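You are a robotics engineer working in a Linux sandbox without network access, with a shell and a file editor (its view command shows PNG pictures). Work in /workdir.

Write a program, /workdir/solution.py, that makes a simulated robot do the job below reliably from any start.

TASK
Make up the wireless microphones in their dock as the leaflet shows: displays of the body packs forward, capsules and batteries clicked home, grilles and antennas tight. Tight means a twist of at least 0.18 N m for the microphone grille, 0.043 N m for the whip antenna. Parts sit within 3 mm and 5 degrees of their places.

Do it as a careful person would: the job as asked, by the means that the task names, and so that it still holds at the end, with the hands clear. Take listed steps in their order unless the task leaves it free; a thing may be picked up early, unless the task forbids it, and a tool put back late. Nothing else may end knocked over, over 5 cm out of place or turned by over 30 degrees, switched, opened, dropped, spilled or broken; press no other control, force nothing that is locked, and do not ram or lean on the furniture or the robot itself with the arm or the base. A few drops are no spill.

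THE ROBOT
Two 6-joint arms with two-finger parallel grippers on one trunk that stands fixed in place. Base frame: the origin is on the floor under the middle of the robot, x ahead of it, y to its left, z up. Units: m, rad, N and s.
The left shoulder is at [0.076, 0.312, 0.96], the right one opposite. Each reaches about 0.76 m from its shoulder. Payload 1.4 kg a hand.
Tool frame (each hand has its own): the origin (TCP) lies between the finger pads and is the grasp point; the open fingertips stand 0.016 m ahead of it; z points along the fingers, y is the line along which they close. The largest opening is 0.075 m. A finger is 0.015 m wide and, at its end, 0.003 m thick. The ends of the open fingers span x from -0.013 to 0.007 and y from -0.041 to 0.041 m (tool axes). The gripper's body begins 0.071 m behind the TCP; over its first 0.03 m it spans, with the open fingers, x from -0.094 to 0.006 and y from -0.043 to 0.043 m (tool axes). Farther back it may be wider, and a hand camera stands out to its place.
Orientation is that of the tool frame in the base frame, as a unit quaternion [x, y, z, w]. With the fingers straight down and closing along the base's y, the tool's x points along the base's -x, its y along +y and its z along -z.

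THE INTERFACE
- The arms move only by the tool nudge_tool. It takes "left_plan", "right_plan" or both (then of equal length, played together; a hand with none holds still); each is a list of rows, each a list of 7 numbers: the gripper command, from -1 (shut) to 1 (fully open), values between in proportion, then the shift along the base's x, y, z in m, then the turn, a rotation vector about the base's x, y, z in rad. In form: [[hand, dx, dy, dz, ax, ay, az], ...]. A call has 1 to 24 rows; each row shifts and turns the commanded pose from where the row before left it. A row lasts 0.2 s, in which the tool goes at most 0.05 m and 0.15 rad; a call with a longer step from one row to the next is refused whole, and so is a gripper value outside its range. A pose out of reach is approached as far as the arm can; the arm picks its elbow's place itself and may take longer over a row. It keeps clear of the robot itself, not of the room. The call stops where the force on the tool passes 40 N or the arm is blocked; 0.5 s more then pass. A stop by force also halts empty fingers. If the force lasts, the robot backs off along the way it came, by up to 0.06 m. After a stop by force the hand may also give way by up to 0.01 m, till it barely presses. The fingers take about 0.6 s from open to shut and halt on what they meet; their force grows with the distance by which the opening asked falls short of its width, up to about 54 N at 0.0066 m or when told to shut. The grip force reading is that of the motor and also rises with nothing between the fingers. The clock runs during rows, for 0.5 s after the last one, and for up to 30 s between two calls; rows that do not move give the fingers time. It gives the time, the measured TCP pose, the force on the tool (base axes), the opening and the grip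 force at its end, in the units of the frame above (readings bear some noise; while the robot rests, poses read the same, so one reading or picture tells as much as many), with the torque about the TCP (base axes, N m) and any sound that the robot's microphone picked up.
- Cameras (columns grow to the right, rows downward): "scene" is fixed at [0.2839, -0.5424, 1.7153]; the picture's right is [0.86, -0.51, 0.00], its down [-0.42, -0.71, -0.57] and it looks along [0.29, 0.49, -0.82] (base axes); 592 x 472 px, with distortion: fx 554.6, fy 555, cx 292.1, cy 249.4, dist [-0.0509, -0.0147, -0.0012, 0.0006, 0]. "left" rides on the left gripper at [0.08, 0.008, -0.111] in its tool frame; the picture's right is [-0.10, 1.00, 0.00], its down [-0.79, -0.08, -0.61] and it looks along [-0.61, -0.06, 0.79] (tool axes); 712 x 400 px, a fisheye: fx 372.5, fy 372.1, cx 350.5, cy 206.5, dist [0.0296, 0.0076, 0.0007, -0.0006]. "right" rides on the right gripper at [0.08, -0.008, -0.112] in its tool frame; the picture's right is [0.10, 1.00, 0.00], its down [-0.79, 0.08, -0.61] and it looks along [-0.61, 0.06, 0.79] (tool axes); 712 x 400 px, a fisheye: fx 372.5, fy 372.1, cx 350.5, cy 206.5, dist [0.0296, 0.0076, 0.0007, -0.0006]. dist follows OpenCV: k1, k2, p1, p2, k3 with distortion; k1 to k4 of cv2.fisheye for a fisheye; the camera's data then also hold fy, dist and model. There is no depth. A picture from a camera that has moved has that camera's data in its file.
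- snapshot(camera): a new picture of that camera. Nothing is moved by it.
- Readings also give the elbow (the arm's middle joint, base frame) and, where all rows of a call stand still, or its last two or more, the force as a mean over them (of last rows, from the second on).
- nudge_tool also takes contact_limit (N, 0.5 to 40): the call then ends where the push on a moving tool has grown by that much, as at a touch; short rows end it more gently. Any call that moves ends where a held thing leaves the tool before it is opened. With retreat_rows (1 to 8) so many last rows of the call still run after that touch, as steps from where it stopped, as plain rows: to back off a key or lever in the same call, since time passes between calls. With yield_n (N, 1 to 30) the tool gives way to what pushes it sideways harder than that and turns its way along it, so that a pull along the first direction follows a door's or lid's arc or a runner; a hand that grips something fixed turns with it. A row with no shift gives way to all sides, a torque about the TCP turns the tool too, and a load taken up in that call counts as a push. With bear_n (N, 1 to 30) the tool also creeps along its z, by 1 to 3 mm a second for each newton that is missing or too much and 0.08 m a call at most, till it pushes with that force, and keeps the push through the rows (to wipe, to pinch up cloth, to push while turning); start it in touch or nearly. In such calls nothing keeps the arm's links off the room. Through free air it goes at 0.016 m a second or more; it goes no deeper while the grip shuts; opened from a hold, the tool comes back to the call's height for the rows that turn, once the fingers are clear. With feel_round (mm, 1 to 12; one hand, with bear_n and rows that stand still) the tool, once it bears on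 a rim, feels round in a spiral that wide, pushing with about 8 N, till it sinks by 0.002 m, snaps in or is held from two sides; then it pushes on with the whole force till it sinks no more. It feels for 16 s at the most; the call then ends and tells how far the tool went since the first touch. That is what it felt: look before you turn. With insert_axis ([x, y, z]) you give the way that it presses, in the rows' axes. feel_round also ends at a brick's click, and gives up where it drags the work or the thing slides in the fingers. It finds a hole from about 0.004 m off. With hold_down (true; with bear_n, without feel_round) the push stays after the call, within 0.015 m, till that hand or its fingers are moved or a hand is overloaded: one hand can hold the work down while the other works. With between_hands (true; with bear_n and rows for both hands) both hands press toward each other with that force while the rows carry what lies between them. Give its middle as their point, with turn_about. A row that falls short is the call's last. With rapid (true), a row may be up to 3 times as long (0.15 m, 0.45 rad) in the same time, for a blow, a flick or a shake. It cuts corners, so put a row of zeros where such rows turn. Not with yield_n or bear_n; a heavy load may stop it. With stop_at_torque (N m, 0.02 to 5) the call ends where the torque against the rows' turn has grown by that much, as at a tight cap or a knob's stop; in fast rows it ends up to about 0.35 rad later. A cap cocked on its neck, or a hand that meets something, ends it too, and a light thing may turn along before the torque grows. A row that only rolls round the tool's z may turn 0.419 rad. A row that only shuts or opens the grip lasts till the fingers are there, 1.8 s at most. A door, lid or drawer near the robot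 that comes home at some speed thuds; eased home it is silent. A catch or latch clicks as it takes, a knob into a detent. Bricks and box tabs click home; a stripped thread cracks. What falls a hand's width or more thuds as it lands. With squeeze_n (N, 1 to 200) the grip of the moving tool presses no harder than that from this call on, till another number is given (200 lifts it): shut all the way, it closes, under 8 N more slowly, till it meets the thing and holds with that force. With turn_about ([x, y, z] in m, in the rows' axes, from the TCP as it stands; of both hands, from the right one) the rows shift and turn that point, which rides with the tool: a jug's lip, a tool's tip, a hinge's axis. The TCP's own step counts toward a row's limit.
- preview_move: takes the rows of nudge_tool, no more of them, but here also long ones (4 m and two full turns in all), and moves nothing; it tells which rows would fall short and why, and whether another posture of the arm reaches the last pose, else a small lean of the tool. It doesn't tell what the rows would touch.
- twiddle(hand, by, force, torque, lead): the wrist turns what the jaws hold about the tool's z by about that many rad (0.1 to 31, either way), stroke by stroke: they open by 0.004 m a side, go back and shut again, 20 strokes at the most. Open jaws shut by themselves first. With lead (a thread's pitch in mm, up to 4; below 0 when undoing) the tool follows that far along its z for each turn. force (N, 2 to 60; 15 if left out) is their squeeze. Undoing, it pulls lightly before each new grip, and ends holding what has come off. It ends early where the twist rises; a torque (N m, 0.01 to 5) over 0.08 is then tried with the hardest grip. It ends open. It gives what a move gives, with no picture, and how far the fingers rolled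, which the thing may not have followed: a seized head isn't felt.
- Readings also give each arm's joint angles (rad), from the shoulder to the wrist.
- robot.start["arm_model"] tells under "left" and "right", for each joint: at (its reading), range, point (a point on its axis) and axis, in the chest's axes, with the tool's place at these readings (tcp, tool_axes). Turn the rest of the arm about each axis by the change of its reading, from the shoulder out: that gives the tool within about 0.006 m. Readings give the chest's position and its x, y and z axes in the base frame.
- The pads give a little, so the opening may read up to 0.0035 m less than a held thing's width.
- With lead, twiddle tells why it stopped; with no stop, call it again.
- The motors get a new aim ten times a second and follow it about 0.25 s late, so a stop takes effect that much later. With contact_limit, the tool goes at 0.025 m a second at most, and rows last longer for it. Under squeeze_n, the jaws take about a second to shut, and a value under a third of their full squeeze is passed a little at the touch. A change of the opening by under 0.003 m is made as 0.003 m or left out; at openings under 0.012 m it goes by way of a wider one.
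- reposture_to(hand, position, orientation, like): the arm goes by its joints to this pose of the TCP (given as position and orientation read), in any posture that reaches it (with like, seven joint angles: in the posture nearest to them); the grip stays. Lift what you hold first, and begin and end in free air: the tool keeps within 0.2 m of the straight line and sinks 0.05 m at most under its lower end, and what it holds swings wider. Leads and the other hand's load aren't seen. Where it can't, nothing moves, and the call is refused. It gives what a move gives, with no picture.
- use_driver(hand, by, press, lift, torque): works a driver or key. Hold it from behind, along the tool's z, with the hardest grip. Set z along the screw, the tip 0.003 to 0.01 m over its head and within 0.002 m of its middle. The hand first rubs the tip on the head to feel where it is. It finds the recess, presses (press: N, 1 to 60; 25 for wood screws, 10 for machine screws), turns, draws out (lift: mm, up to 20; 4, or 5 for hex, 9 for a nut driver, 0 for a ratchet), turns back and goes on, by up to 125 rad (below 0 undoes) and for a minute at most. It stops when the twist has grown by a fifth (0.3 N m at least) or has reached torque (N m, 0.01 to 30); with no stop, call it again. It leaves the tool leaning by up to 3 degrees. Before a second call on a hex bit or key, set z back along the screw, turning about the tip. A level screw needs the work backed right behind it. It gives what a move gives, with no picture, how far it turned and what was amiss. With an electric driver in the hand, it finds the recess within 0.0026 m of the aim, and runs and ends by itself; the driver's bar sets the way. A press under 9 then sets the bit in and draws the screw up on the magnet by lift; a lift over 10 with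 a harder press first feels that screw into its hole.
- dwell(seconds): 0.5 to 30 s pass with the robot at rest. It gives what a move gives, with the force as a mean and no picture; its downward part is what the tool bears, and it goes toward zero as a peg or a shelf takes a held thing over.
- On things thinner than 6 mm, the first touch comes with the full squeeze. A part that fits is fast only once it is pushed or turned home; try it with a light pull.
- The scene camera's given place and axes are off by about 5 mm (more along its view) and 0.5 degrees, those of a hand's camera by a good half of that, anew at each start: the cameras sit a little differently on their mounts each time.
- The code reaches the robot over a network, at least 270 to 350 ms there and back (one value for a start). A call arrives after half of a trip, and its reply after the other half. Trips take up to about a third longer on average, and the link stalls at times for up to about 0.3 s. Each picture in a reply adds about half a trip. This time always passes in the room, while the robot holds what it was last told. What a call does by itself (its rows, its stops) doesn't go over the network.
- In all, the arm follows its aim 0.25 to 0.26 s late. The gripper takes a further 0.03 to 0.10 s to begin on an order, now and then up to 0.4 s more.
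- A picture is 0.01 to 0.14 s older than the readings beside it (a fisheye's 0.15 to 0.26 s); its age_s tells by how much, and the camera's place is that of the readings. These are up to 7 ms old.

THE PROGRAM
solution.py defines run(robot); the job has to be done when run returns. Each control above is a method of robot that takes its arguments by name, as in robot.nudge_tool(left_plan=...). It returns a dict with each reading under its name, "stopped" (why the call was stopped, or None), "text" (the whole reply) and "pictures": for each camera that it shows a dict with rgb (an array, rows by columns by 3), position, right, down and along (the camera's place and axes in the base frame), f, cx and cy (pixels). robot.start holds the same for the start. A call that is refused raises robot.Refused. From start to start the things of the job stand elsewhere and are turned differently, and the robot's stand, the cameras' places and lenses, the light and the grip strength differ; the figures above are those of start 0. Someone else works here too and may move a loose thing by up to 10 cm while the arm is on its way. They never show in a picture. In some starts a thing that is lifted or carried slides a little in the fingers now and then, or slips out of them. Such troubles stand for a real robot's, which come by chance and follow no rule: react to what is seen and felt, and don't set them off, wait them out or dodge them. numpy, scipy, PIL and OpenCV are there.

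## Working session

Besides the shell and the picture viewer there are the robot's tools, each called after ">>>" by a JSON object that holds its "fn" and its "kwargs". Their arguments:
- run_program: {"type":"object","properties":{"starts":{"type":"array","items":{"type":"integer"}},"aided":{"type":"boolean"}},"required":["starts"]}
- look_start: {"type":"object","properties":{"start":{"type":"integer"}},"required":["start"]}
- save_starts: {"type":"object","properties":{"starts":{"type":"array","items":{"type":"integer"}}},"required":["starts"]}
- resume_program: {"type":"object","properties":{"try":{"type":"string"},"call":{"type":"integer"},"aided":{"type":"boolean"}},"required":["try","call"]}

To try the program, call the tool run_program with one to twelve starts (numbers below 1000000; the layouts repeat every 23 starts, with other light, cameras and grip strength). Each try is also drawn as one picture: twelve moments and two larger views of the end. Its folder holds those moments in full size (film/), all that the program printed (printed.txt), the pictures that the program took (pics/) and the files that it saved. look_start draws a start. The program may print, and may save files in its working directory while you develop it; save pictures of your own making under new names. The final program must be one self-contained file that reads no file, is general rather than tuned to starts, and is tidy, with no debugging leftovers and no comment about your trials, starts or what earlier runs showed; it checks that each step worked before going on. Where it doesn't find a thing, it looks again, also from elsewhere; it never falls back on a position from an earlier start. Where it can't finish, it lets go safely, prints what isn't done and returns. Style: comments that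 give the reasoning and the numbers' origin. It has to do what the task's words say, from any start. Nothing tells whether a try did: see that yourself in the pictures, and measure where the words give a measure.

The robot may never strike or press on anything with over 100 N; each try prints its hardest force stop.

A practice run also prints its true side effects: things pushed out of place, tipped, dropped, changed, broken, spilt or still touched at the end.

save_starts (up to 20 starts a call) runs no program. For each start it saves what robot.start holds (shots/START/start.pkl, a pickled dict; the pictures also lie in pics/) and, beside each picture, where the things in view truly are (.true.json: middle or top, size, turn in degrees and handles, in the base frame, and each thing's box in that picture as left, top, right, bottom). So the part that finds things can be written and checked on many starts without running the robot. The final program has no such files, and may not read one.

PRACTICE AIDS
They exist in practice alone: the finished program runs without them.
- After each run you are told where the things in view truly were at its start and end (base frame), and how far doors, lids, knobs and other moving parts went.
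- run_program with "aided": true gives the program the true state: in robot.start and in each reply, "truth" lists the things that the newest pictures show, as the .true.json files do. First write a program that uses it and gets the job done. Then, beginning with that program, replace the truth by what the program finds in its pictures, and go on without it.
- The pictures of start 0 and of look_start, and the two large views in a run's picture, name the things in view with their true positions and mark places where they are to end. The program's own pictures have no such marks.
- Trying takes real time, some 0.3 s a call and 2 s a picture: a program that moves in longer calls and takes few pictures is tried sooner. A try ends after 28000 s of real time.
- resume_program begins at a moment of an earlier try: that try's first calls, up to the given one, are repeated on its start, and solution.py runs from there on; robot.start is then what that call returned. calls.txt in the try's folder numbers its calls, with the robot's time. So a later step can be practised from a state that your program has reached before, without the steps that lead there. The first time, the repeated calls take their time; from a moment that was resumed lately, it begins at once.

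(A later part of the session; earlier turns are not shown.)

```bash
cd /workdir; export OPENBLAS_NUM_THREADS=1; cat > dev/t26.py <<'E'
from offline import *
G=load(); globals().update(G); import builtins,re; print=builtins.print
from scipy.optimize import least_squares
D=[x for f in sorted(glob.glob('runs/04[45]_*/pv.pkl')) for x in pickle.load(open(f,'rb'))]
def frames(side,T):
    s,e,p,w,t=arm_frames(side,joints_for(side,T)); M=np.diag([1,1 if side=='left' else -1,1,1.])
    return np.array([s,e,p,w,t,t@shift(0,-.025,0)@np.diag([1,-1,1,1.]),t@shift(0,.025,0),t@M])
A,B,Y,TR=[],[],[],[]
for side,S,d,Tb,trunk,t in D:
    other='left' if side=='right' else 'right'
    m=re.search(r'(\w+) hand would fall short.*?\(row (\d+): (.*?); short by ([\d.]+) m and ([\d.]+)',t)
    if m and (m[1]!=side or int(m[2])<=8 or ('body' in m[3])!=trunk): continue
    k=int(m[2])-8 if m else 12; p=d*k-(unit(d)*float(m[4]) if m else 0)
    for q,y in ((p,1 if m else 0),(p-unit(d)*.02,0)):
        A.append(frames(side,shift(q)@S)); B.append(frames(other,Tb)); Y.append(y); TR.append(trunk)
A,B,Y,TR=map(np.array,(A,B,Y,TR))
def segdist(p1,q1,p2,q2):
    d1,d2,r=q1-p1,q2-p2,p1-p2; dot=lambda a,b:(a*b).sum(-1)
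    a,e,f,c,b=dot(d1,d1)+1e-12,dot(d2,d2)+1e-12,dot(d2,r),dot(d1,r),dot(d1,d2)
    s=np.clip((b*f-c*e)/(a*e-b*b+1e-14),0,1); t=np.clip((b*s+f)/e,0,1); s=np.clip((b*t-c)/a,0,1)
    v=r+d1*s[...,None]-d2*t[...,None]; n=np.linalg.norm(v,axis=-1)
    return n,s,t,v/(n[...,None]+1e-12)
# frame, a, b, r  (mm); frames: 0 shoulder 1 elbow 2 pitch 3 wrist 4 tool 5/6 fingers 7 tool mirrored by side
C0=[(0,(0,0,0),(0,0,264),45),(1,(0,0,0),(0,0,200),45),(1,(0,0,200),(0,0,252),45),(2,(0,0,0),(0,0,74),40),(3,(-70,0,0),(20,0,0),35),(4,(-44,0,-160),(-44,0,-100),38),
    (4,(-80,-30,-80),(-80,30,-80),25),(4,(-10,-30,-80),(-10,30,-80),25),(4,(-80,0,-80),(-10,0,-80),25),(7,(80,8,-112),(80,8,-113),25),(7,(0,8,-112),(80,8,-112),12),
    (5,(2,3,12),(0,12,-60),10),(5,(0,3,10),(-50,12,-55),10),(5,(-85,12,-64),(0,12,-64),15)]
def expand(fr,P):
    idx=list(range(len(fr)))+[i for i,f in enumerate(fr) if f==5]; return np.array(list(fr)+[6]*(len(idx)-len(fr))),np.array(idx)
def evaluate(fr,P,a,b,grad=False):
    F,idx=expand(fr,P); Q=P[idx]; pts=lambda X,k:(X[:,F,:3,:3]@Q[:,k:k+3,None])[...,0]+X[:,F,:3,3]
    n,s,t,v=segdist(pts(a,0)[:,:,None],pts(a,3)[:,:,None],pts(b,0)[:,None],pts(b,3)[:,None]); d=(n-Q[:,6,None]-Q[:,6]).reshape(len(a),-1)
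    k=d.argmin(1); i,j=np.divmod(k,len(F)); N=np.arange(len(a))
    if not grad: return d[N,k],idx[i],idx[j]
    J=np.zeros((len(a),)+P.shape); v=v[N,i,j]
    for X,c,u,sg in ((a,i,s[N,i,j],1),(b,j,t[N,i,j],-1)):
        g=sg*np.einsum('nij,ni->nj',X[N,F[c],:3,:3],v); np.add.at(J,(N,idx[c]),np.c_[g*(1-u[:,None]),g*u[:,None],-np.ones(len(a))])
    return d[N,k],J.reshape(len(a),-1)
def fitc(C,it=40,prior=.03):
    fr=[c[0] for c in C]; P0=np.array([[*c[1],*c[2],c[3]] for c in C])*MM; P=P0.copy(); a,b,y=A[~TR],B[~TR],Y[~TR]
    for k in range(it):
        d,J=evaluate(fr,P,a,b,True); w=((y==1)|(d<0))/(1+(d/(.008 if k<it/2 else .003))**2)
        P-=.6*np.linalg.solve(J.T@(J*w[:,None])+np.eye(P.size)*(prior+.3),J.T@(w*d)+prior*(P-P0).ravel()).reshape(P.shape)
    d,i,j=evaluate(fr,P,a,b)
    print('boundary pct',np.percentile(d[y==1],[0,1,5,25,50,75,95,99,100])*1e3,'free<-3mm',(d[y==0]<-.003).sum())
    for k,(f,p) in enumerate(zip(fr,P)):
        m=(y==1)&((i==k)|(j==k)); print(k,f,np.rint(p*1e3).astype(int),m.sum(),'rms %.1f'%(1e3*np.sqrt((d[m]**2).mean())) if m.any() else '')
    return fr,P
if __name__=='__main__': fitc(C0)
E
python3 dev/t26.py
```

```text
Traceback (most recent call last):
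  File "/workdir/dev/t26.py", line 48, in <module>
    if __name__=='__main__': fitc(C0)
                             ~~~~^^^^
  File "/workdir/dev/t26.py", line 41, in fitc
    d,J=evaluate(fr,P,a,b,True); w=((y==1)|(d<0))/(1+(d/(.008 if k<it/2 else .003))**2)
        ~~~~~~~~^^^^^^^^^^^^^^^
  File "/workdir/dev/t26.py", line 31, in evaluate
    n,s,t,v=segdist(pts(a,0)[:,:,None],pts(a,3)[:,:,None],pts(b,0)[:,None],pts(b,3)[:,None]); d=(n-Q[:,6,None]-Q[:,6]).reshape(len(a),-1)
                    ~~~^^^^^
  File "/workdir/dev/t26.py", line 30, in <lambda>
    F,idx=expand(fr,P); Q=P[idx]; pts=lambda X,k:(X[:,F,:3,:3]@Q[:,k:k+3,None])[...,0]+X[:,F,:3,3]
                                                 ~~~~~~~~~~~~~~~~~~~~~~~~~~~~~~~~~~~~~^~~~~~~~~~~~
ValueError: operands could not be broadcast together with shapes (7216,17,3) (17,7216,3) 
```

```bash
cd /workdir && ls dev src && wc -l src/*.py
```

```text
dev:
aided.py
an1.py
an10.py
an11.py
an12.py
an13.py
an2.py
an3.py
an4.py
an4b.py
an5.py
an6.py
an7.py
an8.py
an9.py
build.sh
cache
common.py
crops.py
dbg.py
dry.py
dryall.sh
ed.py
fall.sh
feas.py
feas2.py
feasall.sh
fnd.py
full.py
geo.py
kin.py
lint.py
log.py
log.sh
mont.py
offline.py
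ovs.py
parts0.py
plot.py
posed17.pkl
poses.pkl
profile.py
rect.py
shapefit.py
sheet.py
src_ctx5
src_ctx7
t1.py
t10.py
t11.py
t12.py
t13.py
t14.py
t15.py
t16.py
t17.py
t18.py
t19.py
t2.py
t20.py
t21.py
t22.py
t23.py
t24.py
t25.py
t26.py
t3.py
t4.py
t5.py
t6.py
t7.py
t8.py
t9.py
track0.py
truth_tab.py
x1.py
x10.py
x11.py
x12.py
x13.py
x14.py
x15.py
x2.py
x3.py
x4.py
x5.py
x6.py
x7.py
x8.py
x9.py
x_base.py

src:
a_geometry.py
b_shapes.py
c_vision.py
c_vision2.py
d_arm.py
e_sight.py
e_world.py
f_plan.py
g_skills.py
h_fitting.py
i_job.py
   157 src/a_geometry.py
   221 src/b_shapes.py
   322 src/c_vision.py
   194 src/c_vision2.py
   283 src/d_arm.py
   329 src/e_sight.py
   168 src/e_world.py
   218 src/f_plan.py
   308 src/g_skills.py
   206 src/h_fitting.py
   235 src/i_job.py
  2641 total
```

```bash
cd /workdir && cat dev/t26.py && cat dev/build.sh && cat dev/full.py && cat dev/dbg.py
```

```text
from offline import *
G=load(); globals().update(G); import builtins,re; print=builtins.print
from scipy.optimize import least_squares
D=[x for f in sorted(glob.glob('runs/04[45]_*/pv.pkl')) for x in pickle.load(open(f,'rb'))]
def frames(side,T):
    s,e,p,w,t=arm_frames(side,joints_for(side,T)); M=np.diag([1,1 if side=='left' else -1,1,1.])
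    return np.array([s,e,p,w,t,t@shift(0,-.025,0)@np.diag([1,-1,1,1.]),t@shift(0,.025,0),t@M])
A,B,Y,TR=[],[],[],[]
for side,S,d,Tb,trunk,t in D:
    other='left' if side=='right' else 'right'
    m=re.search(r'(\w+) hand would fall short.*?\(row (\d+): (.*?); short by ([\d.]+) m and ([\d.]+)',t)
    if m and (m[1]!=side or int(m[2])<=8 or ('body' in m[3])!=trunk): continue
    k=int(m[2])-8 if m else 12; p=d*k-(unit(d)*float(m[4]) if m else 0)
    for q,y in ((p,1 if m else 0),(p-unit(d)*.02,0)):
        A.append(frames(side,shift(q)@S)); B.append(frames(other,Tb)); Y.append(y); TR.append(trunk)
A,B,Y,TR=map(np.array,(A,B,Y,TR))
def segdist(p1,q1,p2,q2):
    d1,d2,r=q1-p1,q2-p2,p1-p2; dot=lambda a,b:(a*b).sum(-1)
    a,e,f,c,b=dot(d1,d1)+1e-12,dot(d2,d2)+1e-12,dot(d2,r),dot(d1,r),dot(d1,d2)
    s=np.clip((b*f-c*e)/(a*e-b*b+1e-14),0,1); t=np.clip((b*s+f)/e,0,1); s=np.clip((b*t-c)/a,0,1)
    v=r+d1*s[...,None]-d2*t[...,None]; n=np.linalg.norm(v,axis=-1)
    return n,s,t,v/(n[...,None]+1e-12)
# frame, a, b, r  (mm); frames: 0 shoulder 1 elbow 2 pitch 3 wrist 4 tool 5/6 fingers 7 tool mirrored by side
C0=[(0,(0,0,0),(0,0,264),45),(1,(0,0,0),(0,0,200),45),(1,(0,0,200),(0,0,252),45),(2,(0,0,0),(0,0,74),40),(3,(-70,0,0),(20,0,0),35),(4,(-44,0,-160),(-44,0,-100),38),
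    (4,(-80,-30,-80),(-80,30,-80),25),(4,(-10,-30,-80),(-10,30,-80),25),(4,(-80,0,-80),(-10,0,-80),25),(7,(80,8,-112),(80,8,-113),25),(7,(0,8,-112),(80,8,-112),12),
    (5,(2,3,12),(0,12,-60),10),(5,(0,3,10),(-50,12,-55),10),(5,(-85,12,-64),(0,12,-64),15)]
def expand(fr,P):
    idx=list(range(len(fr)))+[i for i,f in enumerate(fr) if f==5]; return np.array(list(fr)+[6]*(len(idx)-len(fr))),np.array(idx)
def evaluate(fr,P,a,b,grad=False):
    F,idx=expand(fr,P); Q=P[idx]; pts=lambda X,k:(X[:,F,:3,:3]@Q[:,k:k+3,None])[...,0]+X[:,F,:3,3]
    n,s,t,v=segdist(pts(a,0)[:,:,None],pts(a,3)[:,:,None],pts(b,0)[:,None],pts(b,3)[:,None]); d=(n-Q[:,6,None]-Q[:,6]).reshape(len(a),-1)
    k=d.argmin(1); i,j=np.divmod(k,len(F)); N=np.arange(len(a))
    if not grad: return d[N,k],idx[i],idx[j]
    J=np.zeros((len(a),)+P.shape); v=v[N,i,j]
    for X,c,u,sg in ((a,i,s[N,i,j],1),(b,j,t[N,i,j],-1)):
        g=sg*np.einsum('nij,ni->nj',X[N,F[c],:3,:3],v); np.add.at(J,(N,idx[c]),np.c_[g*(1-u[:,None]),g*u[:,None],-np.ones(len(a))])
    return d[N,k],J.reshape(len(a),-1)
def fitc(C,it=40,prior=.03):
    fr=[c[0] for c in C]; P0=np.array([[*c[1],*c[2],c[3]] for c in C])*MM; P=P0.copy(); a,b,y=A[~TR],B[~TR],Y[~TR]
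    for k in range(it):
        d,J=evaluate(fr,P,a,b,True); w=((y==1)|(d<0))/(1+(d/(.008 if k<it/2 else .003))**2)
        P-=.6*np.linalg.solve(J.T@(J*w[:,None])+np.eye(P.size)*(prior+.3),J.T@(w*d)+prior*(P-P0).ravel()).reshape(P.shape)
    d,i,j=evaluate(fr,P,a,b)
    print('boundary pct',np.percentile(d[y==1],[0,1,5,25,50,75,95,99,100])*1e3,'free<-3mm',(d[y==0]<-.003).sum())
    for k,(f,p) in enumerate(zip(fr,P)):
        m=(y==1)&((i==k)|(j==k)); print(k,f,np.rint(p*1e3).astype(int),m.sum(),'rms %.1f'%(1e3*np.sqrt((d[m]**2).mean())) if m.any() else '')
    return fr,P
if __name__=='__main__': fitc(C0)
#!/bin/sh
cd /workdir; cat src/[a-y]_*.py dev/dbg.py "$@" > solution.py; python3 -m py_compile solution.py
def run(robot):
    job = Job(Spy(robot)); job.work()
    builtins.print('t=%.0f calls=%d looks=%d undone=%s' % (job.world.robot.t, job.world.robot.n, LOOKS[0], [s.name for s in job.seats if not s.done]))


# ---------------- development helpers (not in the final program) ----------------
import pickle, time, os
np.set_printoptions(precision=1, suppress=True, linewidth=200)
TRUE_SHAPES = {'charging dock': DOCK, 'parts holder': HOLDER, 'microphone handle': HANDLE, 'red channel ring': RED_RING,
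               'blue channel ring': BLUE_RING, 'microphone capsule': CAPSULE, 'microphone grille': GRILLE, 'whip antenna': ANTENNA,
               'slim battery': BATTERY, 'black body pack': BLACK_PACK, 'beige body pack': BEIGE_PACK, 'leaflet': LEAFLET}
def true_pose(t):
    shape = TRUE_SHAPES[t['name']]; yaw = t['yaw'] * DEG
    if shape is LEAFLET: return shift(*t['centre'][:2], TABLE_Z) @ rot_z(yaw) @ shift(0, -0.0965, 0)
    if t['tilt'] < 20:
        return shift(*t['centre'][:2], t['foot_top_z'][0]) @ rot_z(yaw) @ shift(-shape.centre[0], -shape.centre[1], 0)
    return resting(shape, RESTS[shape][0], t['centre'], yaw + {HANDLE: 90, CAPSULE: 0, BATTERY: -90, ANTENNA: 0}[shape] * DEG)
def things_from_truth(world, truth):
    for t in truth:
        shape = TRUE_SHAPES.get(t['name'])
        if shape and not any(x.shape is shape and np.linalg.norm(x.middle[:2] - t['centre'][:2]) < .02 + .1*(x.shape is LEAFLET) for x in world.things):
            x = next(x for x in world.lost if x.shape is shape); world.lost.remove(x); world.things.append(x); x.rest_on(None, true_pose(t), RESTING)
def overlay(view, bodies, count, scale=2):
    im = cv2.resize(view.rgb, None, fx=scale, fy=scale, interpolation=cv2.INTER_CUBIC)
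    e = Edges(view, bodies, range(count), 2.5)
    if len(e.owner):
        for u in (view.project(e.points(bodies)) + 0.5) * scale - 0.5:
            cv2.circle(im, (int(round(u[0] * 8)), int(round(u[1] * 8))), 5, (255, 255, 0), -1, cv2.LINE_8, 3)
    return im[::-1, ::-1] if view.fisheye else im
LIVE = not os.path.exists('NOTES.md')
class Spy:
    """Wraps the robot: logs calls."""
    def __init__(s, robot):
        s.r = robot; s.start = robot.start; s.Refused = robot.Refused; s.n = 0; s.truth = robot.start.get('truth'); s.t = 0
        if LIVE: s.f = open('log.pkl', 'wb'); pickle.dump(s.start, s.f)
    def __getattr__(s, name):
        def call(**kw):
            r = getattr(s.r, name)(**kw); s.n += 1
            s.truth = r.get('truth'); s.last = r
            if name == 'snapshot': s.picture = r['pictures'][kw['camera']]
            if LIVE: pickle.dump((s.n, name, kw, {k: v for k, v in r.items() if k != 'pictures'}, LOOKS[0] + 1), s.f); s.f.flush()
            s.t = r.get('time', s.t)
            extra = [l for l in r['text'].split('\n') if 'short' in l or not l.startswith(('time', 'left', 'right', 'chest', 'taken'))]
            if name == 'nudge_tool' and (r['stopped'] or any(w in r['text'] for w in ('sound', 'short', 'heard', 'click'))): print('   [%d] %s' % (s.n, ' | '.join(extra)[:400]))
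            return r
        return call
LOOKS = [0]
_look = World.look
def look_logged(self, arm=None):
    t0 = time.process_time(); before = {t: t.T for t in self.things}
    seen = _look(self, arm); LOOKS[0] += 1; k = LOOKS[0]; view = self.view; side = arm.side if arm else 'scene'
    a = arm or self.arms[0]
    bodies = [(t.shape, t.T) for t in self.things] + a.bodies()[::-1] + a.partner.bodies()
    os.makedirs('ov' if LIVE else '/tmp/ov', exist_ok=True)
    cv2.imwrite(('ov/%03d.jpg' if LIVE else '/tmp/ov/%03d.jpg') % k, overlay(view, bodies, len(self.things) + 2)[..., ::-1])
    if LIVE: pickle.dump(dict(picture=self.robot.picture, T=view.T, bodies=[(s.name, T) for s, T in bodies], truth=self.robot.truth, width=a.width, side=side), open('ov/%03d.pkl' % k, 'wb'))
    bad = ['%s %.0f/%.2f' % (f.shape.name, n, a) for f, (n, a) in seen.items() if n > 8 and a < 0.6]
    news = ['-' + t.name for t in before if t not in self.things] + ['+' + t.name for t in self.things if t not in before] + ['~' + t.name for t in self.things if t in before and t.loose and not same_pose(t.shape, before[t], t.T, .008)]
    print('   look %d [%d] %s %.1fs' % (k, self.robot.n, side, time.process_time() - t0), 'poor:' + ', '.join(bad) if bad else '', ' '.join(news) if k > 2 else '')
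    return seen
World.look = look_logged
def vs_truth(world, thing):
    c = [t for t in world.robot.truth or [] if TRUE_SHAPES.get(t['name']) is thing.shape]
    if not c: return 'no truth'
    t = min(c, key=lambda t: np.linalg.norm(t['centre'] - thing.middle))
    return 'true %s c=%s z=%s yaw %s tilt %s; est-true %s' % (thing.name, t['centre'], t['foot_top_z'], t['yaw'], t['tilt'], (thing.middle - t['centre']) * 1e3)
def _ids(robot):
    ids = {k: v for k, v in globals().items() if isinstance(v, (Shape, Grasps, Fit)) or (isinstance(v, type) and v.__module__ == Shape.__module__)}
    ids.update({'f0': FINGERS[0], 'f1': FINGERS[1], 'robot': robot}); ids.update({'fit%d' % i: f for i, f in enumerate(FITS.values())}); return ids
def checkpoint(robot, obj):
    back = {id(v): k for k, v in _ids(robot).items()}
    class P(pickle.Pickler):
        def persistent_id(s, o): return back.get(id(o))
    obj.world.view = None; obj.looks = LOOKS[0]
    if LIVE:
        with open('ck%d.pkl' % robot.n, 'wb') as f: P(f).dump(obj)
    print('CHECKPOINT', robot.n)
def restore(robot, run, n):
    import glob; ids = _ids(robot)
    class U(pickle.Unpickler):
        def persistent_load(s, k): return ids[k]
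    robot.n = n
    job = U(open(glob.glob('/workdir/runs/%s*/ck%d.pkl' % (run, n))[0], 'rb')).load(); LOOKS[0] = getattr(job, 'looks', 0)
    return job
def tr(world, *things):
    out = []
    for thing in things:
        c = [t for t in world.robot.truth or [] if TRUE_SHAPES.get(t['name']) is thing.shape]
        t = min(c, key=lambda t: np.linalg.norm(t['centre'] - thing.middle)) if c else None
        out.append('%s(%.0f %.0f %.0f y%.0f t%.0f)' % (thing.name[:6], *np.array(t['centre']) * 1e3, t['yaw'], t['tilt']) if t else '-')
    return ' '.join(out)
import builtins
_OUT = []
def print(*a, **k):
    if not _OUT: _OUT.append(open('dbg.txt', 'w', buffering=1) if LIVE else None)
    builtins.print(*a, file=_OUT[0])
MISS = []
_learn = Lag.learn
def learn_logged(self, q, lean, lag, travelled):
    MISS.append(np.r_[travelled, jacobian(self.side, q)[:3] @ (self.at(q, lean) - lag) * 1e3]); _learn(self, q, lean, lag, travelled)
Lag.learn = learn_logged
def lag_report(w):
    M = np.array(MISS)
    for lo, hi in ((0, .03), (.03, .3), (.3, 9)):
        m = M[(M[:, 0] >= lo) & (M[:, 0] < hi)]
        if len(m): print('moves %.2f-%.2f: n=%d rms' % (lo, hi, len(m)), np.sqrt((m[:, 1:] ** 2).mean(0)), 'max', np.abs(m[:, 1:]).max(0))
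    for a in w.arms: print(a.side, a.lag.estimate.x[:24].reshape(4, 6) * 1e3)
```

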